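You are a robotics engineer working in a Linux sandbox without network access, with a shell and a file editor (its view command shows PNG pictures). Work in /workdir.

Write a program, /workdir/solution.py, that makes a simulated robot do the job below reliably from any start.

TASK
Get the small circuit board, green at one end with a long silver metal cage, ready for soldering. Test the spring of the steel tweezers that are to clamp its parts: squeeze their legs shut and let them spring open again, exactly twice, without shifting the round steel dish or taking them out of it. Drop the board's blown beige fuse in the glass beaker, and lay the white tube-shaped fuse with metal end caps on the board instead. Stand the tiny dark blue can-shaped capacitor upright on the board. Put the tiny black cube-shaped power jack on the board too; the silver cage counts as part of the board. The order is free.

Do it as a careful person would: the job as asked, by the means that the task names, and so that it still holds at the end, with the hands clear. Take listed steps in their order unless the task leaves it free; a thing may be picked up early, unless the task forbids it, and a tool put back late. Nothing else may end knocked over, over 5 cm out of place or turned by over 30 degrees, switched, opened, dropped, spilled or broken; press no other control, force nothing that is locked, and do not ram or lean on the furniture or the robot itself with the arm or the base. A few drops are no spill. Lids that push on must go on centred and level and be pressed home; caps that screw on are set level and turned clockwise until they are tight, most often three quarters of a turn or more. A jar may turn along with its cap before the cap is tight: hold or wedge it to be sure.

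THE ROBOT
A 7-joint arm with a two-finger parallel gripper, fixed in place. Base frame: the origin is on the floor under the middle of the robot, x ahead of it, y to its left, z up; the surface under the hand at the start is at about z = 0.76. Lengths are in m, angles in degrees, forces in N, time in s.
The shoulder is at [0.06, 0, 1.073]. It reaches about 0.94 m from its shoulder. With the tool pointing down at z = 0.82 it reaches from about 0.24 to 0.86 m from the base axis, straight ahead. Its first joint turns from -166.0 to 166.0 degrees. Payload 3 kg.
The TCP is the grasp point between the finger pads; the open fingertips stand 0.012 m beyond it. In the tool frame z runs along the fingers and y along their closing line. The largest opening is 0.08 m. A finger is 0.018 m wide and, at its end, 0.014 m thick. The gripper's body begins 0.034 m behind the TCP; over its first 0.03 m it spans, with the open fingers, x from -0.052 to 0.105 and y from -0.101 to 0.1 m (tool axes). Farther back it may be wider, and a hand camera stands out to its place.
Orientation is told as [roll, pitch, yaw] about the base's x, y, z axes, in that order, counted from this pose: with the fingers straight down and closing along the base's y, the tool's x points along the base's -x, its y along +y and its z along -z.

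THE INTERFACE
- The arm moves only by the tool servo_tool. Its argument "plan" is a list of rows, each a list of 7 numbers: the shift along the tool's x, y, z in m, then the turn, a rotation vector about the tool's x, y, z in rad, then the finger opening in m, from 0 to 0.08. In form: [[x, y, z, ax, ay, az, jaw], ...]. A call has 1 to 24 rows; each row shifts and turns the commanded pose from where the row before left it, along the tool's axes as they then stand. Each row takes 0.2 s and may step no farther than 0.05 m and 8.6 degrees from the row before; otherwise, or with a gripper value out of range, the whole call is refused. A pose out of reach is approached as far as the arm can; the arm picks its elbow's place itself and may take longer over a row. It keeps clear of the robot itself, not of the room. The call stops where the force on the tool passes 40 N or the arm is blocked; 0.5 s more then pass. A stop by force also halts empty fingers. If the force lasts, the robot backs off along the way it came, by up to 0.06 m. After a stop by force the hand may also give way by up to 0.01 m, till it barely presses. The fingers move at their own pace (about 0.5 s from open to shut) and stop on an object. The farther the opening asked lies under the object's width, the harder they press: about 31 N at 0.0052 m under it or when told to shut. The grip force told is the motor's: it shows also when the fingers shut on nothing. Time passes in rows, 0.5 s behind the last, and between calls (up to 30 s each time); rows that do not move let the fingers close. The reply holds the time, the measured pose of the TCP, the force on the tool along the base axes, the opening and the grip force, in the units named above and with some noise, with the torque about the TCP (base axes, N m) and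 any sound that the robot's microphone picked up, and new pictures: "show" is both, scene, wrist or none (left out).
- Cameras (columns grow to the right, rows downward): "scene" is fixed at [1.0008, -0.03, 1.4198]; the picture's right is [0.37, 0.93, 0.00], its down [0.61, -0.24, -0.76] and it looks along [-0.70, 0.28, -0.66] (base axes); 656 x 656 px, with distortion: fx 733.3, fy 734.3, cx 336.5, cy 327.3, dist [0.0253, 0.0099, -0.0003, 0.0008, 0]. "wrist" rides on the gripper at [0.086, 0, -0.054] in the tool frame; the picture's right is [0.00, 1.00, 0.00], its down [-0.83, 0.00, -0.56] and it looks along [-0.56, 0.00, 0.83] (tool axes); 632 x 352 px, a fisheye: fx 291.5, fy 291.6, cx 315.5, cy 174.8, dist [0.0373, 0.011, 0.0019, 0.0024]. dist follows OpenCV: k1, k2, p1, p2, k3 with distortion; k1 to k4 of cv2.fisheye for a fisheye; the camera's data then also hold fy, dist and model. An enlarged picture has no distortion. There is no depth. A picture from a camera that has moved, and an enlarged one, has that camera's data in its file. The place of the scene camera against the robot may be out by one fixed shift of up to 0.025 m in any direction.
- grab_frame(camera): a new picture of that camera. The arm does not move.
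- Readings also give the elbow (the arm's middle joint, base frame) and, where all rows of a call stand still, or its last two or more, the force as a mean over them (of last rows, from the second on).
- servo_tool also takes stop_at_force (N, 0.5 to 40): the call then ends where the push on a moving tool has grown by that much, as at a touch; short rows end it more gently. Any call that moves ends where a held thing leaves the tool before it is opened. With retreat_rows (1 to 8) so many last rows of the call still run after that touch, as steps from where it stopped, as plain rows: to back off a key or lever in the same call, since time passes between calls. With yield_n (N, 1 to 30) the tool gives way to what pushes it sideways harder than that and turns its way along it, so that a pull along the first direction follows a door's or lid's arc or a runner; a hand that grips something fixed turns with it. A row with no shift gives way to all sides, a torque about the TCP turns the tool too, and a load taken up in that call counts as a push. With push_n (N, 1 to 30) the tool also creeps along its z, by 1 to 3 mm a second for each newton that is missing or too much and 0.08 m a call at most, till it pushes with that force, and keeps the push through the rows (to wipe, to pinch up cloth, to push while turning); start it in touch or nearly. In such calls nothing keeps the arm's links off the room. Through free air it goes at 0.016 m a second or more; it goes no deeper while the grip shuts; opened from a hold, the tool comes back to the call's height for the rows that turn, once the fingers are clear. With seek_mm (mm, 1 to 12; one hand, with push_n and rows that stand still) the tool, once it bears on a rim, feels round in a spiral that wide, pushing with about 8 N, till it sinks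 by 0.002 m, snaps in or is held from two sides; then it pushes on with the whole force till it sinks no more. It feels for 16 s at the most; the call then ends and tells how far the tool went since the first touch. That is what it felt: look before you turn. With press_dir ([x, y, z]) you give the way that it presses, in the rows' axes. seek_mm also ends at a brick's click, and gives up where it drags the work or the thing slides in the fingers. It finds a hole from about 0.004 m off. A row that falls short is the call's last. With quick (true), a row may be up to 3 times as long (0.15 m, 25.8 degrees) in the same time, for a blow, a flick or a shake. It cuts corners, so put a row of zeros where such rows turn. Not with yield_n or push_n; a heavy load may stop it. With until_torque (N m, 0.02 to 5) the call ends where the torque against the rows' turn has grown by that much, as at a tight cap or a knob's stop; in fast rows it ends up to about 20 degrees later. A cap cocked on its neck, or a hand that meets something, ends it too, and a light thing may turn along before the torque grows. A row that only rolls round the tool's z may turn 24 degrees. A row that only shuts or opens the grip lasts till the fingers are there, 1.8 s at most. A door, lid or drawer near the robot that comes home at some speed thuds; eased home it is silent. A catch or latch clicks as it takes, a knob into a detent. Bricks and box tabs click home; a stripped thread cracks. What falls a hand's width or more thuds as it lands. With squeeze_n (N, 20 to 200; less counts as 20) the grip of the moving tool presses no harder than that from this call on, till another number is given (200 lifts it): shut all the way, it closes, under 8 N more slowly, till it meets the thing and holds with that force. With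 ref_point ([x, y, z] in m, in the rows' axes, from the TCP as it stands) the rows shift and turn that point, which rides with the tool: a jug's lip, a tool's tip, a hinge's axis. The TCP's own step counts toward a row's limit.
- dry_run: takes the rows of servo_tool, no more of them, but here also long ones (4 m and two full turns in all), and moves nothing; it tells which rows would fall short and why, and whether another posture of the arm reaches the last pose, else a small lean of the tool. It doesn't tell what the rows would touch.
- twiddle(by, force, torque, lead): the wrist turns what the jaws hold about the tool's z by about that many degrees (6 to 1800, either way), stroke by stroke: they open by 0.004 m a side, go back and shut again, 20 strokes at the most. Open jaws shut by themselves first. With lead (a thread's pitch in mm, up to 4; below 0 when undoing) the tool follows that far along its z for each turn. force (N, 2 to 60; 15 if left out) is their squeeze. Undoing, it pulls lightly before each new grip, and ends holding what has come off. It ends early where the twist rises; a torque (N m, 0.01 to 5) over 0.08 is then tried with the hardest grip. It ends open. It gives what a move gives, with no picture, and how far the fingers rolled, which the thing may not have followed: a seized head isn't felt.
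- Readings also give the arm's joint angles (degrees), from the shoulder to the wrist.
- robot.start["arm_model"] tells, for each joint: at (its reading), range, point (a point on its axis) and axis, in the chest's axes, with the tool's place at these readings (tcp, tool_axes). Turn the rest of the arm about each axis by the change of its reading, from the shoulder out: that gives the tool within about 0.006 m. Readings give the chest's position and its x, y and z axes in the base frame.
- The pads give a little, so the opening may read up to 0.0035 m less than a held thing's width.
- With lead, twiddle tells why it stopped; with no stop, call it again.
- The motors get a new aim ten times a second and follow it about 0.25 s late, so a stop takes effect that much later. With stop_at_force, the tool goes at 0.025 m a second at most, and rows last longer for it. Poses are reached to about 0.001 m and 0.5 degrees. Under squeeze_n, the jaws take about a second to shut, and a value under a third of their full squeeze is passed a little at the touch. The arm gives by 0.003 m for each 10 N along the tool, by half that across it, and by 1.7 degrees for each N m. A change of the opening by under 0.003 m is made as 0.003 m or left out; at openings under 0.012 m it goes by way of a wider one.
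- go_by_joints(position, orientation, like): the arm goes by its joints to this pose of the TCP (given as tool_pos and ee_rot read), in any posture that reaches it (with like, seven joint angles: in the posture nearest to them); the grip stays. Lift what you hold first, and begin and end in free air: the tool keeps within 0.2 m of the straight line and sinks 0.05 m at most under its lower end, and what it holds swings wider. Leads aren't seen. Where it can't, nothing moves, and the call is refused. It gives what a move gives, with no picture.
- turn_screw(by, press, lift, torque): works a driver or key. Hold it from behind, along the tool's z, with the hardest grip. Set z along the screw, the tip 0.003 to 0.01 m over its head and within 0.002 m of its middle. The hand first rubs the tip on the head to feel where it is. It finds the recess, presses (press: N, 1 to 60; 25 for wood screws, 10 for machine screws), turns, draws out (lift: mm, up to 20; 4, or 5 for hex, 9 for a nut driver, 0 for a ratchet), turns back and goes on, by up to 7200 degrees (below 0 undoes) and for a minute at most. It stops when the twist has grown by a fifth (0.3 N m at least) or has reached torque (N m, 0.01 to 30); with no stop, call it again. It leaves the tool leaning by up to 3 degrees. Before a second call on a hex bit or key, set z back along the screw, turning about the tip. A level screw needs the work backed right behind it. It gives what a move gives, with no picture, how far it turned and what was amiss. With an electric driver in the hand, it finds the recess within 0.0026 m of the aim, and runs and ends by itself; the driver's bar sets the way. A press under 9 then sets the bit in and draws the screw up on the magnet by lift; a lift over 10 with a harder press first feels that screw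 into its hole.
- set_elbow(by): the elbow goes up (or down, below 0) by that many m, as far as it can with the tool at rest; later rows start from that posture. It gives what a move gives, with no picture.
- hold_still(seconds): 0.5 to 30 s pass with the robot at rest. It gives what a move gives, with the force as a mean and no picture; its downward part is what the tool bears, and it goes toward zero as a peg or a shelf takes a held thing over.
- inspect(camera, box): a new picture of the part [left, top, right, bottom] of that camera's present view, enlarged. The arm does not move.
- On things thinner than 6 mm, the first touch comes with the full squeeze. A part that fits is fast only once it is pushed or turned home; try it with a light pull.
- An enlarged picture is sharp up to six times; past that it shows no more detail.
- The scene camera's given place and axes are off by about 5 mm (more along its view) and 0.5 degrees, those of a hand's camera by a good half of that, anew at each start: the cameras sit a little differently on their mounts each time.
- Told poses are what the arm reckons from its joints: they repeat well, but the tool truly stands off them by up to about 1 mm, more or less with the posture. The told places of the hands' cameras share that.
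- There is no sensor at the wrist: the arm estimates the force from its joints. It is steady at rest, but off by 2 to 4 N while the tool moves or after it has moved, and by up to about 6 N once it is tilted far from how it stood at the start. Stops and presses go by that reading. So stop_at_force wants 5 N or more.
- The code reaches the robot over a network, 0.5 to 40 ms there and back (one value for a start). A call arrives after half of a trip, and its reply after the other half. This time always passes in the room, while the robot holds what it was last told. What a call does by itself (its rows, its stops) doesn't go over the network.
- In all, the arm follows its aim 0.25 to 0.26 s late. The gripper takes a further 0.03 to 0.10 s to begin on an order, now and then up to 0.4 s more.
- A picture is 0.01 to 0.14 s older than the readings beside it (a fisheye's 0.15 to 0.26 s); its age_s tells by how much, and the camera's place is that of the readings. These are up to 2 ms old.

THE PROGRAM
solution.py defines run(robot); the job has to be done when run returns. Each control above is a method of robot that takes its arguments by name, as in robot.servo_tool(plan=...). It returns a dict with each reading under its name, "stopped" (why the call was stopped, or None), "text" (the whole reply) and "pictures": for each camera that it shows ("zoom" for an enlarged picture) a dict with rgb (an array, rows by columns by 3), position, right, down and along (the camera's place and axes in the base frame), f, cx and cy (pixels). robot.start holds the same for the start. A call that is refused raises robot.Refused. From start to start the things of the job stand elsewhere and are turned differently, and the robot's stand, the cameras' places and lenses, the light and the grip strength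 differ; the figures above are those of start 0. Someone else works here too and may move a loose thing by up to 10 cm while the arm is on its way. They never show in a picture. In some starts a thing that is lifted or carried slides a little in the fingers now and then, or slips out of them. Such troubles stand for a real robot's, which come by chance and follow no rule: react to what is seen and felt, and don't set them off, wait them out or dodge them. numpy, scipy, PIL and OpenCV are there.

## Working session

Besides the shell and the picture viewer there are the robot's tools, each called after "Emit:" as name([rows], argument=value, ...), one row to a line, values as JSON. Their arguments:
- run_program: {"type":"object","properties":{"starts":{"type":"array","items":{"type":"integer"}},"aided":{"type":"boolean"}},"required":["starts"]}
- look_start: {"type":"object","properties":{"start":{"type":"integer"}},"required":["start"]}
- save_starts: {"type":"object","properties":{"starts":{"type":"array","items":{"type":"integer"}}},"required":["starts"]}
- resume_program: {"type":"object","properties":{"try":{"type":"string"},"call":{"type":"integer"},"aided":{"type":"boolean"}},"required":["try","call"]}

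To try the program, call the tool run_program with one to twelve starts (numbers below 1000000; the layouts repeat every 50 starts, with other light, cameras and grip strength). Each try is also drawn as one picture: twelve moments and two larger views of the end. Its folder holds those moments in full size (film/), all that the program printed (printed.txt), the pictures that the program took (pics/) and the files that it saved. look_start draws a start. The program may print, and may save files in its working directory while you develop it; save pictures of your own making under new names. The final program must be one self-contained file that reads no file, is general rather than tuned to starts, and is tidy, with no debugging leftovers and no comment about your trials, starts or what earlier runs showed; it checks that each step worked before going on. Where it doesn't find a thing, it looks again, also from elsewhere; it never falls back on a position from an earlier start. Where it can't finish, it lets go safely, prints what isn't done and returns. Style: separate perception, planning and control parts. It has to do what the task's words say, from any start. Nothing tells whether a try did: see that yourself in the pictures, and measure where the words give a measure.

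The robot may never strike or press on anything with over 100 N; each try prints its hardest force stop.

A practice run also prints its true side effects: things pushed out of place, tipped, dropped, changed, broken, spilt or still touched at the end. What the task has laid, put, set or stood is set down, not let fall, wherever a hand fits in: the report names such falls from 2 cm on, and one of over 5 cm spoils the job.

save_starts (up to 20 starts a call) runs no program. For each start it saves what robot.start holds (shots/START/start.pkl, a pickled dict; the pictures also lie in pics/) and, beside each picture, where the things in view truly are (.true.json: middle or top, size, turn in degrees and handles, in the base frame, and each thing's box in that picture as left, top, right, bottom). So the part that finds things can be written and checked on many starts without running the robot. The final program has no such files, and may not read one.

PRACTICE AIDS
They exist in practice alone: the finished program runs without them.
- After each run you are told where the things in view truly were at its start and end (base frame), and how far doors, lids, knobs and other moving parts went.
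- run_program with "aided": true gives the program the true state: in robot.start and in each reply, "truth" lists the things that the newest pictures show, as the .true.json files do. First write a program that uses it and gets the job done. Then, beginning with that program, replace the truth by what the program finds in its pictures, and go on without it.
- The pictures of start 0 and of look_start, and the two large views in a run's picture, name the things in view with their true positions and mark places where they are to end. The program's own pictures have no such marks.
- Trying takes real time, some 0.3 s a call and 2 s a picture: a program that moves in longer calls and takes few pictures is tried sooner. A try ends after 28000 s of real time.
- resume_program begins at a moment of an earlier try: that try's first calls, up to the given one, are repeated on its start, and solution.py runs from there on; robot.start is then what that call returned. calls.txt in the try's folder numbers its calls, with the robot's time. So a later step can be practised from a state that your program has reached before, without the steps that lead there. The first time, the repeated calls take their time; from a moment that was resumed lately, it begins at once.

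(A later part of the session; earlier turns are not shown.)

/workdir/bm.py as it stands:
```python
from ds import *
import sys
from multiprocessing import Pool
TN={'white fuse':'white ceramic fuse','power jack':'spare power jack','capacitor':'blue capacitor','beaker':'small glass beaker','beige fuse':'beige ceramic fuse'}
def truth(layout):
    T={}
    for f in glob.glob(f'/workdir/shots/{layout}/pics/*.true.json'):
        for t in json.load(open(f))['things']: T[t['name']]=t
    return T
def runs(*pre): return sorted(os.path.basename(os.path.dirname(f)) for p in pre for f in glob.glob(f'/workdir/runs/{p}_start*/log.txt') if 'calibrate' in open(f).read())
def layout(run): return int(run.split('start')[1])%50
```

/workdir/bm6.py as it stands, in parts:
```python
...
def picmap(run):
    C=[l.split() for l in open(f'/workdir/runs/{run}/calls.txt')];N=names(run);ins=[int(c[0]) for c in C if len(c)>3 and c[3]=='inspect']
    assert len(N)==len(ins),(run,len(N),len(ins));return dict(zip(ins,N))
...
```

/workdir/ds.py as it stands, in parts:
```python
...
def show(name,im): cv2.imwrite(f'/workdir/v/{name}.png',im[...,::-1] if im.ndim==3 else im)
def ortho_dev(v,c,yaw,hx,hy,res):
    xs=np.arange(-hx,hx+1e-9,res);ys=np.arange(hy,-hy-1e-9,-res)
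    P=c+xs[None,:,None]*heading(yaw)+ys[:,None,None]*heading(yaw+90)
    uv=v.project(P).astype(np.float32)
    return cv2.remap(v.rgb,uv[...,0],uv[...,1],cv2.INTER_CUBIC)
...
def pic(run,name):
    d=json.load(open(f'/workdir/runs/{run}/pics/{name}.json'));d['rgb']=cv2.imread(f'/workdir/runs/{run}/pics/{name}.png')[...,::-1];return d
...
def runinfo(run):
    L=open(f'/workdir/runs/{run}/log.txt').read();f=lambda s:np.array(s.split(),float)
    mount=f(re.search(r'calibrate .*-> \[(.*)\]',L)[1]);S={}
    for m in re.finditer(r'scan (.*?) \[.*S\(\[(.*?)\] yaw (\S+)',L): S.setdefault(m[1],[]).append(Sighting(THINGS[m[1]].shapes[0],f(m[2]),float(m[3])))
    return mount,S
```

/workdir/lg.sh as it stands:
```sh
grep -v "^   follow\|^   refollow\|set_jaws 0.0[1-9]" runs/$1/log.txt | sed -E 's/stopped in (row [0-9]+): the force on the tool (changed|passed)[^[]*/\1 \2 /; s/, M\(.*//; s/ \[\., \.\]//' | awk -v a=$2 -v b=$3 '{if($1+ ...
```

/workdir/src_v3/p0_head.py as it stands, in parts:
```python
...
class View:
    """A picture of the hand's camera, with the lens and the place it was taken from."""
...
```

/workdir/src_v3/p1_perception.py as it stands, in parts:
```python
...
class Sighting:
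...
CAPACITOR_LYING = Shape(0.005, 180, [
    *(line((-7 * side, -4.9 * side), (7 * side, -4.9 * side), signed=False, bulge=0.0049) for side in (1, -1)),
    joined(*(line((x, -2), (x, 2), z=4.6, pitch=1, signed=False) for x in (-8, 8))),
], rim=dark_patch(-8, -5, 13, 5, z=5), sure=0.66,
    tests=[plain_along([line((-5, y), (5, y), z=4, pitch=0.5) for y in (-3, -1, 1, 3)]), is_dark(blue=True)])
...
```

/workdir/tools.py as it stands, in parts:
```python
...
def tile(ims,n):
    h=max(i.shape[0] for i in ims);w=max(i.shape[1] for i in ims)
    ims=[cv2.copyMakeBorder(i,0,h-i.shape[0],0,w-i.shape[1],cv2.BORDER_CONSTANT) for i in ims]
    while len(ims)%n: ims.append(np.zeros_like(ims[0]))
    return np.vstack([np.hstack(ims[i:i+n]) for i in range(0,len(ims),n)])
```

View /workdir/runs/024_start108/film.png

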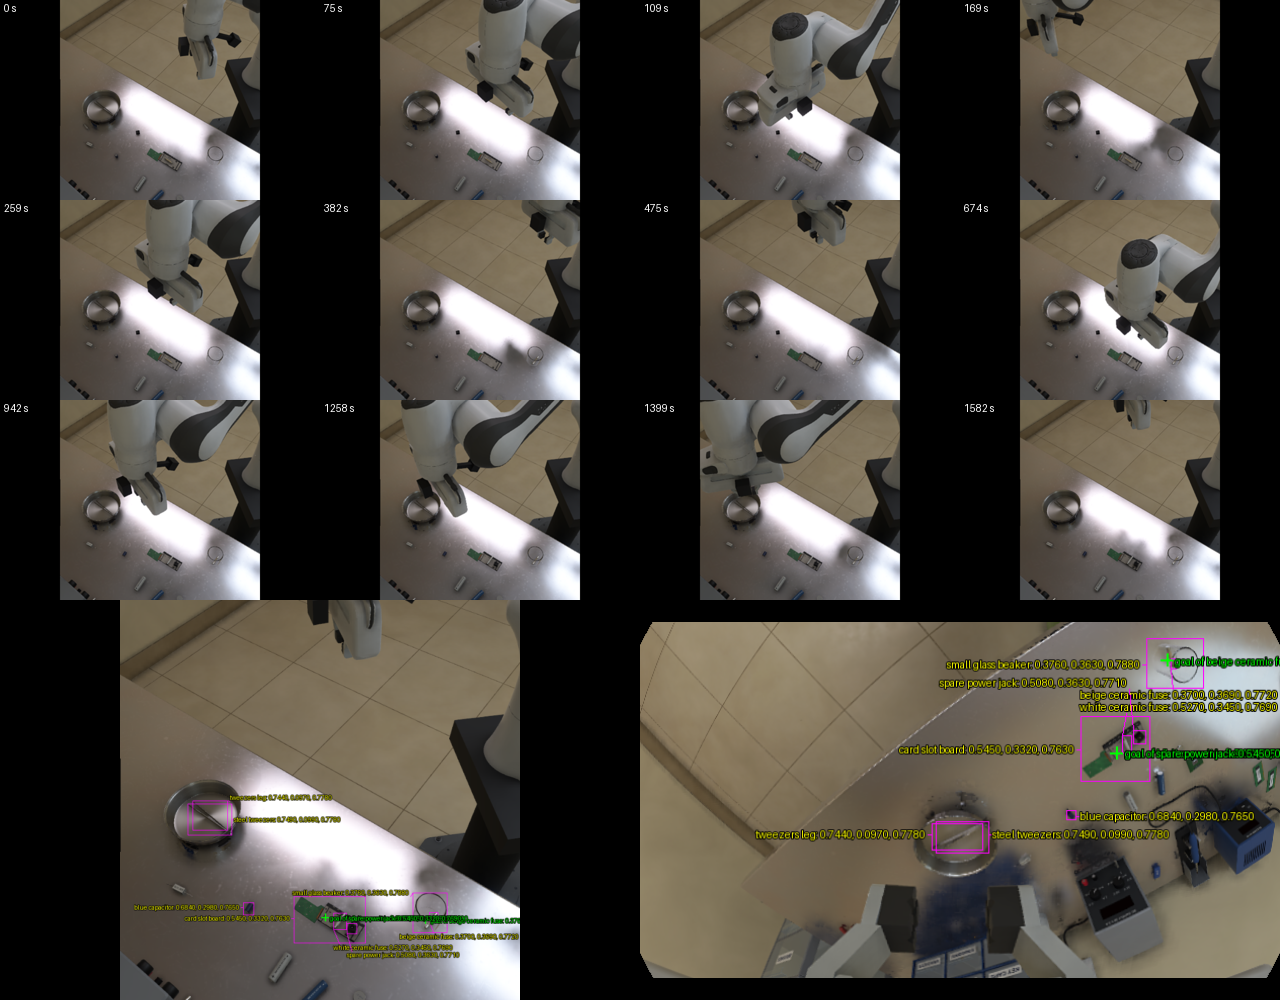

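```bash
cd /workdir; bash lg.sh 024_start108 380 480 220; echo; bash lg.sh 024_start108 115 275 200; ls runs/024_start108/*.pkl | sed -n 8,16p
```

```text
380 choose capacitor . -> M([0.7103 0.3    0.778 ] yaw 25 lean 0 open 0.0240 cost 0.01 0)
386 approach capacitor . -> M([0.7107 0.3004 0.778 ] yaw 25 lean 0 open 0.0240 cost 0.01 0)
387 lower_onto P([0.7107 0.3004 0.778 ] 25 0) -> -0.0001
388 set_jaws 0.0000 -> 0.0087
389 pick_up capacitor -> None
390 choose board . -> M([0.5428 0.3283 0.7839] yaw -30 lean 0 open 0.0200 cost 0.31 )
391 servo_tool !! stopped in row 4: the held thing left the tool; the commanded pose is now the measured one [0.6306, 0.2663, 0.86] 0.0 ['heard: thud']
391 approach RAISED Setback('stopped in row 4: the held thing left the tool; the commanded pose is now the measured one') 
393 recover -> None
   recognise capacitor S([0.6306 0.2663 0.86  ] yaw 0.0 sc 0.00)
398 scan capacitor [0.6306 0.2663 0.86  ] 0 -> None
402 hints capacitor -> [[0.6817 0.2947 0.765 ], [0.8909 0.2385 0.776 ]]
414 scan capacitor [0.6817 0.2947 0.765 ] 0 -> S([0.682 0.295 0.765] yaw 233.6 sc 0.97) CAPACITOR_LYING
415 choose capacitor . -> M([0.6779 0.2893 0.7757] yaw 54 lean 32 open 0.0240 cost 0.15 270)
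433 scan capacitor [0.6826 0.296  0.765 ] 0 -> S([0.6821 0.2949 0.765 ] yaw 53.7 sc 0.96) CAPACITOR_LYING
445 scan capacitor [0.6821 0.2949 0.765 ] 70 -> S([0.6821 0.2949 0.765 ] yaw 55.1 sc 0.97) CAPACITOR_LYING
458 scan capacitor [0.6821 0.2949 0.765 ] -70 -> S([0.682  0.2949 0.765 ] yaw 54.1 sc 0.99) CAPACITOR_LYING
458 choose RAISED Setback('the hand has no free way to the capacitor') 
458 approach RAISED Setback('the hand has no free way to the capacitor') 
458 pick_up RAISED Setback('the hand has no free way to the capacitor') 
458 recover -> None
470 scan capacitor [0.682  0.2949 0.765 ] 0 -> S([0.6819 0.2949 0.765 ] yaw 53.7 sc 0.96) CAPACITOR_LYING

117 scan beaker [0.3759 0.3625 0.815 ] 0 -> S([0.3758 0.363  0.815 ] yaw -0.0 sc 0.92)
129 scan beige fuse [0.5297 0.3456 0.766 ] 0 -> S([0.5304 0.3451 0.7692] yaw 135.8 sc 0.79)
130 choose beige fuse . -> M([0.5304 0.3451 0.779 ] yaw -44 lean 0 open 0.0204 cost 0.39 90)
136 approach beige fuse . -> M([0.5305 0.3455 0.779 ] yaw -45 lean 0 open 0.0204 cost 0.39 90)
137 lower_onto P([0.5305 0.3455 0.779 ] -45 0) -> 0.0013
138 set_jaws 0.0000 -> 0.0049
139 pick_up beige fuse -> None
140 choose beaker . -> M([0.3758 0.363  0.832 ] yaw 45 lean 0 open 0.0163 cost 0.00 )
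146 approach beaker . -> M([0.3759 0.3631 0.832 ] yaw 45 lean 0 open 0.0163 cost 0.00 )
147 lower_onto P([0.3759 0.3631 0.832 ] 45 0) -> 0.0010
   recognise beige fuse S([0.3698 0.369  0.7722] yaw 39.8 sc 0.88)
154 is_in_place beige fuse -> True
154 hints white fuse -> [[0.6425 0.4192 0.7632], [0.812  0.2396 0.7632]]
   recognise white fuse S([0.6473 0.4147 0.7632] yaw 48.1 sc 0.44)
159 scan white fuse [0.6425 0.4192 0.7632] 0 -> None
   recognise white fuse S([0.8067 0.2359 0.7632] yaw 145.6 sc 0.46)
164 scan white fuse [0.812  0.2396 0.7632] 0 -> None
   recognise white fuse S([0.5759 0.2982 0.7632] yaw 136.5 sc 0.45)
169 scan white fuse [0.5748 0.2978 0.7632] 0 -> None
173 hints white fuse -> [[0.642  0.4176 0.7632], [0.7282 0.6306 0.7632]]
   recognise white fuse S([0.7141 0.6077 0.7632] yaw 41.3 sc 0.42)
178 scan white fuse [0.7282 0.6306 0.7632] 0 -> None
   recognise white fuse S([0.7882 0.4585 0.7632] yaw 134.4 sc 0.47)
183 scan white fuse [0.7951 0.445  0.7632] 0 -> None
   recognise white fuse S([0.6434 0.4185 0.7632] yaw 49.7 sc 0.41)
188 scan white fuse [0.6329 0.3984 0.7632] 0 -> None
207 hints white fuse -> [[0.6423 0.4191 0.7632], [0.6249 0.4013 0.7632]]
   recognise white fuse S([ 0.6842 -0.2505  0.7632] yaw 0.0 sc 0.00)
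212 scan white fuse [ 0.6842 -0.2505  0.7632] 0 -> None
   recognise white fuse S([ 0.7097 -0.2539  0.7632] yaw 0.0 sc 0.00)
217 scan white fuse [ 0.7097 -0.2539  0.7632] 0 -> None
   recognise white fuse S([0.6726 0.6039 0.7632] yaw 133.8 sc 0.46)
223 scan white fuse [0.6704 0.606  0.7632] 0 -> None
241 rest -> None
272 hints white fuse -> [[0.8226 0.1591 0.7632], [0.6414 0.4192 0.7632]]
   recognise white fuse S([0.8226 0.1594 0.7632] yaw 125.3 sc 0.62)
runs/024_start108/bench_352_plan_placings.pkl
runs/024_start108/bench_379_plan_grasps.pkl
runs/024_start108/bench_389_plan_placings.pkl
runs/024_start108/bench_414_plan_grasps.pkl
runs/024_start108/bench_433_plan_grasps.pkl
runs/024_start108/bench_445_plan_grasps.pkl
runs/024_start108/bench_458_plan_grasps.pkl
runs/024_start108/bench_470_plan_grasps.pkl
runs/024_start108/bench_482_plan_grasps.pkl
```

```bash
cd /workdir; grep -n -B6 -A12 "came down" runs/024_start116/log.txt | cut -c1-200 | head -40; grep -n -B6 -A12 "came down" runs/024_start67/log.txt | cut -c1-200 | head -40; sed -n '/^def facing_leads/,/^def /p' src/p1_perception.py; cat bm6.py | head -20; cat t19.py
```

```text
51-166 set_jaws 0.0204 -> 0.0209
52-   follow S([0.5829 0.5226 0.7632] yaw 143.8 sc 0.75) d [-0.7 -0.8]
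53-   follow S([0.5831 0.5227 0.7632] yaw 143.3 sc 0.71) d [0.3 0.1]
54-172 approach white fuse . -> M([0.5831 0.5227 0.7743] yaw -37 lean -10 open 0.0204 cost 0.80 90)
55-173 servo_tool !! stopped in row 11: the force on the tool changed by as much as was asked; the commanded pose now lies on the row's line, as far along as the tool got [0.583, 0.5229, 0.7777] 0.020
56-173 lower_onto P([0.5831 0.5227 0.7743] -37 -10) -> 0.0034
57:173 pick_up RAISED Setback('the hand came down on something') 
58-174 recover -> None
59-186 scan white fuse [0.5831 0.5227 0.7632] 0 -> S([0.5833 0.5234 0.7632] yaw 143.8 sc 0.80)
60-187 choose white fuse . -> M([0.5833 0.5234 0.773 ] yaw 54 lean 0 open 0.0460 cost 3.06 0)
61-188 set_jaws 0.0460 -> 0.0457
62-   follow S([0.583  0.5232 0.7632] yaw 143.8 sc 0.94) d [-0.3 -0.1]
63-   follow S([0.5836 0.5235 0.7632] yaw 143.3 sc 0.92) d [0.6 0.3]
64-193 approach white fuse . -> M([0.5836 0.5235 0.773 ] yaw 53 lean 0 open 0.0460 cost 3.06 0)
65-194 lower_onto P([0.5836 0.5235 0.773 ] 53 0) -> -0.0004
66-195 set_jaws 0.0000 -> 0.0308
67-196 pick_up white fuse -> None
68-197 choose board . -> M([0.3493 0.4105 0.7786] yaw 135 lean 0 open 0.0420 cost 0.43 )
69-   follow S([0.367  0.3968 0.766 ] yaw 315.1 sc 0.98) d [ 0.1 -0.3]
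59-194 set_jaws 0.0270 -> 0.0270
60-   follow S([0.6454 0.3516 0.7632] yaw 166.9 sc 0.88) d [ 0.1 -0.4]
61-   follow S([0.6454 0.3515 0.7632] yaw 166.4 sc 0.84) d [ 0.1 -0.1]
62-199 approach white fuse . -> M([0.6386 0.3531 0.7752] yaw 1 lean 20 open 0.0270 cost 4.51 90)
63-200 servo_tool !! stopped in row 6: the force on the tool changed by as much as was asked; the commanded pose now lies on the row's line, as far along as the tool got [0.6393, 0.353, 0.7845] 0.027 
64-200 lower_onto P([0.6386 0.3531 0.7752] 1 20) -> 0.0093
65:200 pick_up RAISED Setback('the hand came down on something') 
66-201 recover -> None
67-213 scan white fuse [0.6454 0.3515 0.7632] 0 -> S([0.6453 0.352  0.7632] yaw 166.4 sc 0.87)
68-214 choose white fuse . -> M([0.6453 0.352  0.7752] yaw 71 lean 20 open 0.0463 cost 4.95 0)
69-215 set_jaws 0.0463 -> 0.0460
70-   follow S([0.6451 0.3522 0.7632] yaw 166.5 sc 0.92) d [-0.2  0.2]
71-   follow S([0.6452 0.3524 0.7632] yaw 166.2 sc 0.78) d [0.1 0.2]
72-220 approach white fuse . -> M([0.6452 0.3524 0.7752] yaw 71 lean 20 open 0.0463 cost 4.95 0)
73-221 lower_onto P([0.6452 0.3524 0.7752] 71 20) -> -0.0004
74-222 set_jaws 0.0000 -> 0.0312
75-223 pick_up white fuse -> None
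76-224 choose board . -> M([0.2966 0.4356 0.7808] yaw 105 lean 20 open 0.0420 cost 1.54 )
77-   follow S([0.3143 0.4218 0.766 ] yaw 314.9 sc 0.98) d [ 0.  -0.3]
def facing_leads(sighting, views):
    """The sighting of a lying capacitor, turned so that its x points to the end with the thin leads."""
    def streaks(end):
        rows = [colours_along(line((x, -5), (x, 5), pitch=0.25), end, view).mean(axis=1)
                for view in views for x in (10.8, 11.6, 12.4)]
        rows = np.log(np.reshape(rows, (len(views), 3, -1)).mean(axis=1) + 15)
        return np.median(abs(rows - ndimage.median_filter(rows, (1, 11), mode="nearest")).max(axis=1))
    return max(sighting, replace(sighting, yaw=sighting.yaw + 180), key=streaks)


FUSE_LENGTH, FUSE_WIDTH = 0.032, 0.00635
FUSE_BODY = [line((-8, y), (8, y), z=2.4, pitch=0.7) for y in (-1.3, 0, 1.3)]
FUSE_FLANKS = [line((-8, y), (8, y)) for y in (-5, 5)]

BOARD = Shape(0.006, 360, [
    joined(dark_patch(-47.3, 7.2, -42.3, 11.3, pitch=2), dark_patch(-44.4, -15.6, -39.4, -11.5, pitch=2)),
    joined(line((-15.8, 13.8), (-27.9, 13.4), pitch=3), line((-27.9, 12.0), (-15.8, 12.4), pitch=3),
           line((-9.8, -10.3), (-21.8, -10.7), pitch=3), line((-21.8, -12.1), (-9.8, -11.7), pitch=3)),
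    joined(line((-55.7, 10.0), (-52.7, -17.0), pitch=4), line((-51.0, -17.0), (-53.9, 10.0), pitch=4)),
    joined(line((3.7, 15.0), (7.5, -13.0), pitch=4), line((9.0, -13.0), (5.2, 15.0), pitch=4)),
    line((7.0, -13.6), (-50.5, -17.2), pitch=4),
], rim=dark_patch(-61, -23, 15, 15, pitch=3), cell=0.001)
CAGE_GREY = [line((-38, 8), (0, 9)), line((-36, -14), (4, -11.5))]
FUSE = Shape(FUSE_WIDTH / 2, 180, [
    joined(*(line((x, -r), (end, -r), pitch=2, signed=False, bulge=0.003)
             for x, end, r in ((-16, -10, 3.1), (-10, 10, 2.7), (10, 16, 3.1)))),
    joined(*(line((x, r), (end, r), pitch=2, signed=False, bulge=0.003)
             for x, end, r in ((16, 10, 3.1), (10, -10, 2.7), (-10, -16, 3.1)))),
    joined(*(line((x, -2), (x, 2), z=2.9, pitch=1, signed=False) for x in (-10, 10))),
    joined(*(line((x, -2), (x, 2), z=2.9, pitch=1, signed=False) for x in (-16, 16))),
], rim=dark_patch(-16, -3.2, 16, 3.2, z=3.2), sure=0.59, tests=[plain_along(FUSE_BODY)])
JACK = Shape(0.011, 180, [dark_patch(-5.4, -6.9, 5.4, 6.9), circle(1.0, z=-0.6, count=8, dark_inside=False)],
             rim=dark_patch(-5.6, -7.1, 5.6, 7.1), sure=0.68,
             tests=[plain_along([dark_patch(-4.1, -5.2, 4.1, 5.2)]), is_dark(blue=False)])
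JACK_ON_SIDE, JACK_ON_END = (
    Shape(height, period, [dark_patch(-5.4, -half, 5.4, half)], rim=dark_patch(-7.1, -7.1, 7.1, 7.1), sure=0.77,
          tests=[plain_along([dark_patch(-4.1, -4.1, 4.1, 4.1), line((-4, -4), (4, 4), pitch=0.7)]), is_dark(blue=False)])
    for height, period, half in ((0.011, 180, 6.9), (0.014, 90, 5.4)))
CAPACITOR = Shape(0.016, 0, [circle(4.9, z=-0.6, weight=0.25), circle(3.8, dark_inside=False)],
                  rim=circle(5, z=5), sure=0.6, tests=[has_blue_sleeve])
CAPACITOR_LYING = Shape(0.005, 180, [
    *(line((-7 * side, -4.9 * side), (7 * side, -4.9 * side), signed=False, bulge=0.0049) for side in (1, -1)),
    joined(*(line((x, -2), (x, 2), z=4.6, pitch=1, signed=False) for x in (-8, 8))),
], rim=dark_patch(-8, -5, 13, 5, z=5), sure=0.66,
    tests=[plain_along([line((-5, y), (5, y), z=4, pitch=0.5) for y in (-3, -1, 1, 3)]), is_dark(blue=True)])
BEAKER = Shape(0.055, 0, [circle(25.5, count=48), circle(24.1, count=48, dark_inside=False)],
               rim=circle(26, count=48), sure=0.6)
FINGERTIPS_OPENING = 0.03
FINGERTIPS = Shape(0.0, 360, [
    joined(line((-5, 21), (-5, 16), pitch=0.7), line((-5, -16), (-5, -21), pitch=0.7)),
    joined(line((-4.5, 15.2), (-1.5, 15.1), pitch=0.5), line((-1.5, -15.1), (-4.5, -15.2), pitch=0.5)),
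])
DISH = Shape(0.042, 0, [circle(74.0, count=90, signed=False)], rim=circle(75, count=120), cell=0.0013)
# The frame of the tweezers lies where their legs meet when shut, with x toward their tips.
TWEEZERS = Shape(0.006, 360, [
    joined(line((-50, 1.2), (46, 1.2), pitch=4, signed=False), line((-50, -0.7), (46, 0.65), pitch=4, signed=False)),
    joined(line((-50, -2.4), (46, -9.35), pitch=4, signed=False), line((-50, -3.6), (46, -10.0), pitch=4, signed=False)),
], rim=line((-66, 0), (47, 0)), cell=0.0003)


# ----------------------------------------------------------------------------------------------
# Perception: finding shapes in pictures
# ----------------------------------------------------------------------------------------------

class Grid:
    """Square cells on a level plane; columns run along x and rows along y."""

    def __init__(self, low, high, cell):
        self.low, self.cell = np.asarray(low, float)[:2], cell
        self.shape = tuple(np.ceil((np.asarray(high)[:2] - self.low) / cell).astype(int)[::-1])

    def place(self, rows, columns, z):
        x, y = self.low[0] + columns * self.cell, self.low[1] + rows * self.cell
        return np.stack(np.broadcast_arrays(x, y, z), axis=-1)

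    def rectify(self, view, z):
        """The picture as it would lie on the plane at z, and which cells it covers."""
        places = self.place(*np.indices(self.shape), z)
        blur = max(0.4 * self.cell / abs(view.pixel_size(places.mean(axis=(0, 1)))), 0.3)
        pixels = view.project(places)
        return sample(cv2.GaussianBlur(view.rgb.astype(np.float32), (0, 0), blur), pixels), view.contains(pixels, 3)


def edge_maps(image, covered, directions=16):
# collect true close-up sightings: for each logged sighting, the pictures of the calls just before it
from bm import *
cv2.setNumThreads(1)
def picmap(run):
    C=[l.split() for l in open(f'/workdir/runs/{run}/calls.txt')];N=names(run);ins=[int(c[0]) for c in C if len(c)>3 and c[3]=='inspect']
    assert len(N)==len(ins),(run,len(N),len(ins));return dict(zip(ins,N))
def closeups(run):
    L=open(f'/workdir/runs/{run}/log.txt').read().split('\n');pm=picmap(run);K=np.array(sorted(pm));f=lambda s:np.array(s.split(),float);out=[];buf=[]
    for i,l in enumerate(L):
        m=re.match(r'(\d+) scan (.*?) \[.*S\(\[(.*?)\] yaw (\S+) sc ([\d.]+)',l)
        if m: out+=[(run,'scan',m[2],pm[k],f(m[3]),float(m[4])) for k in K[K<=int(m[1])][-4:]]
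        m=re.match(r'(\d+) is_in_place (.*?) -> True',l)
        if m:
            r=re.search(r'S\(\[(.*?)\] yaw (\S+)',L[i-1]);out+=[(run,'check',m[2],pm[k],f(r[1]),float(r[2])) for k in K[K<=int(m[1])][-2:]]
        m=re.match(r'\s+follow S\(\[(.*?)\] yaw (\S+)',l)
        if m: buf.append((f(m[1]),float(m[2])))
        m=re.match(r'(\d+) approach (.*?) \. ->',l)
        if m:
            n=3 if m[2] in('board','beaker') else 2
            out+=[(run,'glance%d'%j,m[2],pm[k],*b) for j,(k,b) in enumerate(zip(K[K<=int(m[1])][-n:],buf[-n:]))];buf=[]
# false fits of the fallen shapes in all wide close-ups
from bm import *
from fl import crop
cv2.setNumThreads(1)
def distinct(S,g):
    K=[]
    for s in S:
        if all(gap_xy(s.pos,o.pos)>g for o in K): K.append(s)
    return K
def work(run):
    mount,S=runinfo(run);out=[];T=truth(layout(run))
    for n in names(run)[:9]:
        v=View(pic(run,n),mount)
        for k,s in [(2,CAPACITOR_LYING)]:
            for f in distinct(locate_anywhere(s,v),.02)[:4]:
                if k<2 and gap_xy(f.pos,T['spare power jack']['centre'])<.015: continue
                if f.score>.45 and .28<np.hypot(*f.pos[:2])<.97: out.append((k,f.score,f.calm,run,f.pos,draw(v,f,r=int(.03/v.pixel_size(f.pos)),size=170)))
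    return out
if __name__=='__main__':
    R=sum(Pool(2).map(work,runs('014')[:8]),[]);ims=[]
    for k in range(3):
        L=sorted([r for r in R if r[0]==k],key=lambda r:-r[1]);print(k,len(L),[(round(float(r[1]),2),round(r[2],2)) for r in L[:16]]);ims+=[r[5] for r in L[:16]]+[np.zeros((170,170,3),'u1')]*(16-len(L[:16]))
    show('a',tile(ims,8))
```

```bash
cd /workdir; sed -n 1,330p src/p1_perception.py
```

```text
# ----------------------------------------------------------------------------------------------
# Perception: what the things look like
# ----------------------------------------------------------------------------------------------

@dataclass(frozen=True)
class Edge:
    """Points along an edge of a thing, in its own frame, with their level normals.

    A signed edge is brighter on the side of its normals. An edge with a bulge is the outline of
    a lying cylinder of that radius, which looks wider at a slant. An edge that does not show on
    every ground has a low weight.
    """
    points: np.ndarray
    normals: np.ndarray
    signed: bool = True
    bulge: float = 0.0
    weight: float = 1.0


def line(start, end, z=0.0, pitch=1.5, **kind):
    """A straight edge, given in mm. Its normal points to the right of its way."""
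    start, way = np.array([*start, z], float), np.array([*np.subtract(end, start), 0.0])
    count = max(1, round(np.linalg.norm(way) / pitch))
    normal = np.array([way[1], -way[0], 0.0]) / np.linalg.norm(way)
    points = start + way * (np.arange(count)[:, None] + 0.5) / count
    return Edge(points / 1000, np.tile(normal, (count, 1)), **kind)


def circle(radius, z=0.0, count=24, middle=(0, 0), dark_inside=True, **kind):
    spokes = np.array([heading(angle) for angle in np.arange(count) * 360 / count])
    return Edge((spokes * radius + [*middle, z]) / 1000, spokes if dark_inside else -spokes, **kind)


def joined(*edges):
    return replace(edges[0], points=np.vstack([edge.points for edge in edges]),
                   normals=np.vstack([edge.normals for edge in edges]))


def dark_patch(left, bottom, right, top, **kind):
    corners = [(left, bottom), (right, bottom), (right, top), (left, top)]
    return joined(*(line(corners[i - 1], corners[i], **kind) for i in range(4)))


class Shape:
    """The edges by which a thing is known. Their frame lies `height` above the thing's foot.

    The shape looks the same after a turn by `period`; 0 stands for a round one. `rim` is the outline
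    of its top. It is searched for in steps of `cell`, and a fit counts from the score `sure` on.
    Each of its `tests` rates the colours of a fit from 0 to 1.
    """

    def __init__(self, height, period, edges, rim=None, sure=0.5, tests=(), cell=0.0005):
        self.height, self.period, self.rim = height, period, rim
        self.sure, self.tests, self.cell = sure, tests, cell
        self.weights = np.array([edge.weight for edge in edges]) / sum(edge.weight for edge in edges)
        counts = [len(edge.points) for edge in edges]
        self.points = np.vstack([edge.points for edge in edges])
        self.normals = np.vstack([edge.normals for edge in edges])
        self.signed = np.repeat([edge.signed for edge in edges], counts)
        self.bulge = np.repeat([edge.bulge for edge in edges], counts)
        self.edge_of = np.repeat(np.arange(len(edges)), counts)
        self.radius = float(np.linalg.norm(self.points[:, :2], axis=1).max())

    def rate(self, support):
        """One figure from 0 to 1 that is high only where every edge has support."""
        means = np.bincount(self.edge_of, support) / np.bincount(self.edge_of)
        return float(np.prod((means + 0.1) ** self.weights) - 0.1)


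@dataclass(frozen=True)
class Sighting:
    shape: Shape
    pos: np.ndarray
    yaw: float = 0.0
    score: float = 0.0
    calm: float = 1.0

    @property
    def foot_z(self):
        return self.pos[2] - self.shape.height

    @property
    def certainty(self):
        """1 or more for a fit that counts."""
        return self.score / self.shape.sure

    @property
    def rim(self):
        return self.pos + self.shape.rim.points @ turn_z(self.yaw).T

    def point(self, x, y=0.0, z=0.0):
        return self.pos + turn_z(self.yaw) @ [x, y, z]

    def outline(self, view):
        """The shape's points and normals in the base frame, as that view sees them."""
        turn = turn_z(self.yaw)
        points, normals = self.pos + self.shape.points @ turn.T, self.shape.normals @ turn.T
        rays = points - view.pos
        slant = np.sum(rays * normals, axis=1) / rays[:, 2]
        return points + normals * (self.shape.bulge * (np.hypot(1, slant) - 1))[:, None], normals


def sample(image, pixels):
    pixels = np.asarray(pixels, np.float32)
    flat = pixels.reshape(len(pixels), -1, 2)
    values = cv2.remap(image, flat[..., 0], flat[..., 1], cv2.INTER_LINEAR, borderMode=cv2.BORDER_REPLICATE)
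    return values.reshape(pixels.shape[:-1] + image.shape[2:])


def saturate(contrast, knee=0.012):
    return contrast ** 2 / (contrast ** 2 + knee ** 2)


def colours_along(edge, sighting, view):
    pixels = view.project(sighting.pos + edge.points @ turn_z(sighting.yaw).T)
    return sample(view.rgb, pixels[:, None])[:, 0].astype(float)


def tone(edges, sighting, view):
    """How bright the thing is along these lines, and how much redder than blue, as logarithms."""
    colour = np.log(np.median(np.vstack([colours_along(edge, sighting, view) for edge in edges]), axis=0) + 2)
    return np.array([colour.mean(), colour[0] - colour[2]])


def plain_along(edges):
    """The test that the colour does not change along each of these lines."""
    def test(sighting, view):
        rows = [colours_along(edge, sighting, view).mean(axis=1) for edge in edges]
        unrest = np.mean([row.std() / (row.mean() + 40) for row in rows])
        return 1 - 0.7 * saturate(unrest ** 2, 0.07 ** 2)
    return test


def has_blue_sleeve(sighting, view):
    """The test that the side toward the camera is darker and bluer than the top."""
    facing = replace(sighting, yaw=azimuth(view.pos - sighting.pos))
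    top = tone([circle(2.0, count=12)], facing, view)
    side = tone([line((4.3, -2), (4.3, 2), z=z) for z in range(-13, -2, 2)], facing, view)
    darker, bluer = np.maximum(top - side, 0)
    return 1 - 0.8 * (1 - saturate(darker, 0.07) * saturate(bluer, 0.06))


def is_dark(blue):
    """The test that the middle is much darker than the ground, and is blue or is not."""
    def test(sighting, view):
        middle, ground = (tone([circle(radius)], sighting, view) for radius in (3.5, 14))
        darkness = np.interp(ground[0] - middle[0], (0.1, 0.6), (0, 1))
        blueness = np.interp(ground[1] / 2 - middle[1], (0.18, 0.4), (0, 1))
        return darkness * (blueness if blue else 1 - blueness)
    return test


def facing_leads(sighting, views):
    """The sighting of a lying capacitor, turned so that its x points to the end with the thin leads."""
    def streaks(end):
        rows = [colours_along(line((x, -5), (x, 5), pitch=0.25), end, view).mean(axis=1)
                for view in views for x in (10.8, 11.6, 12.4)]
        rows = np.log(np.reshape(rows, (len(views), 3, -1)).mean(axis=1) + 15)
        return np.median(abs(rows - ndimage.median_filter(rows, (1, 11), mode="nearest")).max(axis=1))
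    return max(sighting, replace(sighting, yaw=sighting.yaw + 180), key=streaks)


FUSE_LENGTH, FUSE_WIDTH = 0.032, 0.00635
FUSE_BODY = [line((-8, y), (8, y), z=2.4, pitch=0.7) for y in (-1.3, 0, 1.3)]
FUSE_FLANKS = [line((-8, y), (8, y)) for y in (-5, 5)]

BOARD = Shape(0.006, 360, [
    joined(dark_patch(-47.3, 7.2, -42.3, 11.3, pitch=2), dark_patch(-44.4, -15.6, -39.4, -11.5, pitch=2)),
    joined(line((-15.8, 13.8), (-27.9, 13.4), pitch=3), line((-27.9, 12.0), (-15.8, 12.4), pitch=3),
           line((-9.8, -10.3), (-21.8, -10.7), pitch=3), line((-21.8, -12.1), (-9.8, -11.7), pitch=3)),
    joined(line((-55.7, 10.0), (-52.7, -17.0), pitch=4), line((-51.0, -17.0), (-53.9, 10.0), pitch=4)),
    joined(line((3.7, 15.0), (7.5, -13.0), pitch=4), line((9.0, -13.0), (5.2, 15.0), pitch=4)),
    line((7.0, -13.6), (-50.5, -17.2), pitch=4),
], rim=dark_patch(-61, -23, 15, 15, pitch=3), cell=0.001)
CAGE_GREY = [line((-38, 8), (0, 9)), line((-36, -14), (4, -11.5))]
FUSE = Shape(FUSE_WIDTH / 2, 180, [
    joined(*(line((x, -r), (end, -r), pitch=2, signed=False, bulge=0.003)
             for x, end, r in ((-16, -10, 3.1), (-10, 10, 2.7), (10, 16, 3.1)))),
    joined(*(line((x, r), (end, r), pitch=2, signed=False, bulge=0.003)
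             for x, end, r in ((16, 10, 3.1), (10, -10, 2.7), (-10, -16, 3.1)))),
    joined(*(line((x, -2), (x, 2), z=2.9, pitch=1, signed=False) for x in (-10, 10))),
    joined(*(line((x, -2), (x, 2), z=2.9, pitch=1, signed=False) for x in (-16, 16))),
], rim=dark_patch(-16, -3.2, 16, 3.2, z=3.2), sure=0.59, tests=[plain_along(FUSE_BODY)])
JACK = Shape(0.011, 180, [dark_patch(-5.4, -6.9, 5.4, 6.9), circle(1.0, z=-0.6, count=8, dark_inside=False)],
             rim=dark_patch(-5.6, -7.1, 5.6, 7.1), sure=0.68,
             tests=[plain_along([dark_patch(-4.1, -5.2, 4.1, 5.2)]), is_dark(blue=False)])
JACK_ON_SIDE, JACK_ON_END = (
    Shape(height, period, [dark_patch(-5.4, -half, 5.4, half)], rim=dark_patch(-7.1, -7.1, 7.1, 7.1), sure=0.77,
          tests=[plain_along([dark_patch(-4.1, -4.1, 4.1, 4.1), line((-4, -4), (4, 4), pitch=0.7)]), is_dark(blue=False)])
    for height, period, half in ((0.011, 180, 6.9), (0.014, 90, 5.4)))
CAPACITOR = Shape(0.016, 0, [circle(4.9, z=-0.6, weight=0.25), circle(3.8, dark_inside=False)],
                  rim=circle(5, z=5), sure=0.6, tests=[has_blue_sleeve])
CAPACITOR_LYING = Shape(0.005, 180, [
    *(line((-7 * side, -4.9 * side), (7 * side, -4.9 * side), signed=False, bulge=0.0049) for side in (1, -1)),
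    joined(*(line((x, -2), (x, 2), z=4.6, pitch=1, signed=False) for x in (-8, 8))),
], rim=dark_patch(-8, -5, 13, 5, z=5), sure=0.66,
    tests=[plain_along([line((-5, y), (5, y), z=4, pitch=0.5) for y in (-3, -1, 1, 3)]), is_dark(blue=True)])
BEAKER = Shape(0.055, 0, [circle(25.5, count=48), circle(24.1, count=48, dark_inside=False)],
               rim=circle(26, count=48), sure=0.6)
FINGERTIPS_OPENING = 0.03
FINGERTIPS = Shape(0.0, 360, [
    joined(line((-5, 21), (-5, 16), pitch=0.7), line((-5, -16), (-5, -21), pitch=0.7)),
    joined(line((-4.5, 15.2), (-1.5, 15.1), pitch=0.5), line((-1.5, -15.1), (-4.5, -15.2), pitch=0.5)),
])
DISH = Shape(0.042, 0, [circle(74.0, count=90, signed=False)], rim=circle(75, count=120), cell=0.0013)
# The frame of the tweezers lies where their legs meet when shut, with x toward their tips.
TWEEZERS = Shape(0.006, 360, [
    joined(line((-50, 1.2), (46, 1.2), pitch=4, signed=False), line((-50, -0.7), (46, 0.65), pitch=4, signed=False)),
    joined(line((-50, -2.4), (46, -9.35), pitch=4, signed=False), line((-50, -3.6), (46, -10.0), pitch=4, signed=False)),
], rim=line((-66, 0), (47, 0)), cell=0.0003)


# ----------------------------------------------------------------------------------------------
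# Perception: finding shapes in pictures
# ----------------------------------------------------------------------------------------------

class Grid:
    """Square cells on a level plane; columns run along x and rows along y."""

    def __init__(self, low, high, cell):
        self.low, self.cell = np.asarray(low, float)[:2], cell
        self.shape = tuple(np.ceil((np.asarray(high)[:2] - self.low) / cell).astype(int)[::-1])

    def place(self, rows, columns, z):
        x, y = self.low[0] + columns * self.cell, self.low[1] + rows * self.cell
        return np.stack(np.broadcast_arrays(x, y, z), axis=-1)

    def rectify(self, view, z):
        """The picture as it would lie on the plane at z, and which cells it covers."""
        places = self.place(*np.indices(self.shape), z)
        blur = max(0.4 * self.cell / abs(view.pixel_size(places.mean(axis=(0, 1)))), 0.3)
        pixels = view.project(places)
        return sample(cv2.GaussianBlur(view.rgb.astype(np.float32), (0, 0), blur), pixels), view.contains(pixels, 3)


def edge_maps(image, covered, directions=16):
    """For each direction, how clearly the picture brightens that way at or beside each cell."""
    smooth = cv2.GaussianBlur(image, (0, 0), 0.8)
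    level = cv2.GaussianBlur(image, (0, 0), 2.0) + 15
    slope_x = cv2.Sobel(smooth, -1, 1, 0, scale=1 / 8) / level
    slope_y = cv2.Sobel(smooth, -1, 0, 1, scale=1 / 8) / level
    channel = np.argmax(slope_x ** 2 + slope_y ** 2, axis=2)[..., None]
    slope_x, slope_y = (np.take_along_axis(s, channel, 2)[..., 0] for s in (slope_x, slope_y))
    steepness = np.hypot(slope_x, slope_y) + 1e-6
    crest = saturate(cv2.morphologyEx(steepness, cv2.MORPH_TOPHAT, np.ones((7, 7))), 0.02) * covered
    crest *= cv2.Canny(np.int16(1e4 * slope_x), np.int16(1e4 * slope_y), 1, 1, L2gradient=True) > 0
    maps = []
    for angle in np.arange(directions) * 360 / directions:
        way = heading(angle).astype(np.float32)
        along = np.maximum((slope_x * way[0] + slope_y * way[1]) / steepness, 0)
        beside = cv2.dilate(crest * np.square(np.square(along)), np.ones((2, 2)))
        maps.append(np.maximum(beside, 0.6 * cv2.dilate(beside, np.ones((3, 3)))))
    return np.array(maps)


def calm_around(edges, inner, outer):
    """For each cell, how free of edges the ring between these two radii is, from 0 to 1."""
    distance = np.hypot(*np.mgrid[-int(outer):int(outer) + 1, -int(outer):int(outer) + 1])
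    ring = ((distance >= inner) & (distance <= outer)).astype(np.float32)
    return np.exp(-2 * cv2.filter2D(np.square(edges.max(axis=0)), -1, ring / ring.sum()))


def propose(shape, view, foot_z, near, within, about_yaw):
    """The places where the shape's edges match the picture best, roughly; at any yaw unless one is given."""
    count = 50 if within > 0.03 else 24 if within > 0.012 else 8
    z = foot_z + shape.height
    low, high = near - within, near + within
    cell = max(view.pixel_size(near), shape.cell)
    margin = int((shape.radius + 0.01) / cell) + 1
    grid = Grid(low - margin * cell, high + margin * cell, cell)
    maps = {}
    for level in np.unique(shape.points[:, 2]):
        signed = edge_maps(*grid.rectify(view, z + level))
        maps[level] = (np.maximum(signed, np.roll(signed, len(signed) // 2, axis=0)), signed)
    rows, columns = (size - 2 * margin for size in grid.shape)
    best, best_yaw = np.zeros((2, rows, columns), np.float32)
    turns = int(np.radians(shape.period) * shape.radius / (2.5 * cell)) + 1
    yaws = np.arange(turns) * shape.period / turns
    if about_yaw is not None and shape.period:
        yaws = about_yaw + yaws[abs(wrap(yaws, shape.period)) < 10]
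    for yaw in yaws:
        offsets = (shape.points + 0.1 * shape.bulge[:, None] * shape.normals) @ turn_z(yaw).T
        offsets = np.ceil(offsets[:, :2] / cell).astype(int) + margin
        ways = np.round((np.degrees(np.arctan2(*shape.normals.T[1::-1])) + yaw) / 22.5).astype(int) % 16
        total = np.ones((rows, columns), np.float32)
        for edge in np.unique(shape.edge_of):
            members = np.flatnonzero(shape.edge_of == edge)
            support = np.zeros((rows, columns), np.float32)
            for i in members:
                column, row = offsets[i]
                support += maps[shape.points[i, 2]][int(shape.signed[i])][
                    ways[i], row:row + rows, column:column + columns]
            total *= (support / len(members) + 0.1) ** np.float32(shape.weights[edge])
        best_yaw[total > best] = yaw
        best = np.maximum(best, total)
    best -= 0.1
    calm = calm_around(maps[0.0][1], (shape.radius + 0.003) / cell, margin)[margin:-margin, margin:-margin]
    merit = best * calm if within > 0.03 else best
    peaks = np.argwhere((merit == ndimage.maximum_filter(merit, 5)) & (best > 0.15))
    peaks = sorted(map(tuple, peaks), key=lambda peak: -merit[peak])[:count]
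    return [Sighting(shape, grid.place(*np.add(peak, margin), z), float(best_yaw[peak]), calm=float(calm[peak]))
            for peak in peaks]


def trace_edges(sighting, view, reach):
    """Looks across each point of the outline for the nearest clear edge.

    Gives the outline's normals, the edges' offsets along them and how clear the edges are.
    """
    points, normals = sighting.outline(view)
    step = max(view.pixel_size(sighting.pos), 0.00025) / 2
    across = np.arange(-int(reach / step) - 8, int(reach / step) + 9) * step
    tangents = np.cross(normals, up(1))
    probes = (points[:, None, None] + across[:, None, None] * normals[:, None, None]
              + np.array([-2, 0, 2])[:, None] * step * tangents[:, None, None])
    strips = sample(view.rgb.astype(np.float32), view.project(probes))
    profile = strips.mean(axis=2)
    level = ndimage.gaussian_filter1d(profile, 5, axis=1) + 15
    slope = 2 * ndimage.gaussian_filter1d(profile, 1.6, axis=1, order=1) / level
    slope = np.take_along_axis(slope, np.argmax(abs(slope), axis=2)[..., None], 2)[..., 0]
    slope = np.where(sighting.shape.signed[:, None], np.maximum(slope, 0), abs(slope))
    sideways = abs(ndimage.gaussian_filter1d(strips[:, :, 2] - strips[:, :, 0], 1.6, axis=1) / level).max(axis=2)
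    crest = ndimage.white_tophat(slope, (1, 15)) * slope / np.hypot(slope, sideways + 1e-9)
    is_peak = (slope >= np.roll(slope, 1, axis=1)) & (slope > np.roll(slope, -1, axis=1)) & (abs(across) <= reach)
    merit = is_peak * saturate(crest, 0.05) * np.exp(-(across / reach) ** 2)
    index, every = np.clip(merit.argmax(axis=1), 1, len(across) - 2), np.arange(len(points))
    before, peak, after = (slope[every, index + k] for k in (-1, 0, 1))
    between = np.clip((after - before) / (2 * (2 * peak - before - after) + 1e-9), -0.5, 0.5)
```

```bash
cd /workdir; cat fl.py | head -30; cat > t23.py <<'E'
from bm6 import *
from fl import crop
run='024_start108';mount,S=runinfo(run);pm=picmap(run);K=np.array(sorted(pm));ims=[]
for call in (414,433):
    vs=[View(pic(run,pm[k]),mount) for k in K[K<=call][-4:]]
    s=Sighting(CAPACITOR_LYING,np.array([.682,.295,.765]),53.7)
    for v in vs:
        o=ortho_dev(v,s.pos,s.yaw,.02,.012,.00013);ims.append(o)
show('a',tile(ims,4))
E
python t23.py
```

```text
from ds import *
def fallen(part,runs=('017',)):
    for f in sorted(f for r in runs for f in glob.glob(f'/workdir/runs/{r}_start*/data.pkl')):
        for d in pickle.load(open(f,'rb')):
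            if d['part']==part:
                d['pic']['rgb']=cv2.imdecode(d['pic']['rgb'],1);yield f.split('/')[-2],d['kind'],d['truth'],View(d['pic'],d['mount'])
def crop(v,p,r=.02,s=200):
    c=v.project(p);h=r/v.pixel_size(p);k=s/(2*h)
    return cv2.warpAffine(v.rgb,np.array([[k,0,s/2-k*c[0]],[0,k,s/2-k*c[1]]]),(s,s),flags=cv2.INTER_CUBIC)
if __name__=='__main__':
    ims=[]
    for part in ('capacitor','power jack'):
        L=list(fallen(part))
        for i in range(0,len(L),15): ims+=[crop(L[i+k][3],np.array(L[i][2]['centre']),.017,180) for k in (0,2,6,10,11,12,13)]
    show('a',tile(ims,7))
```

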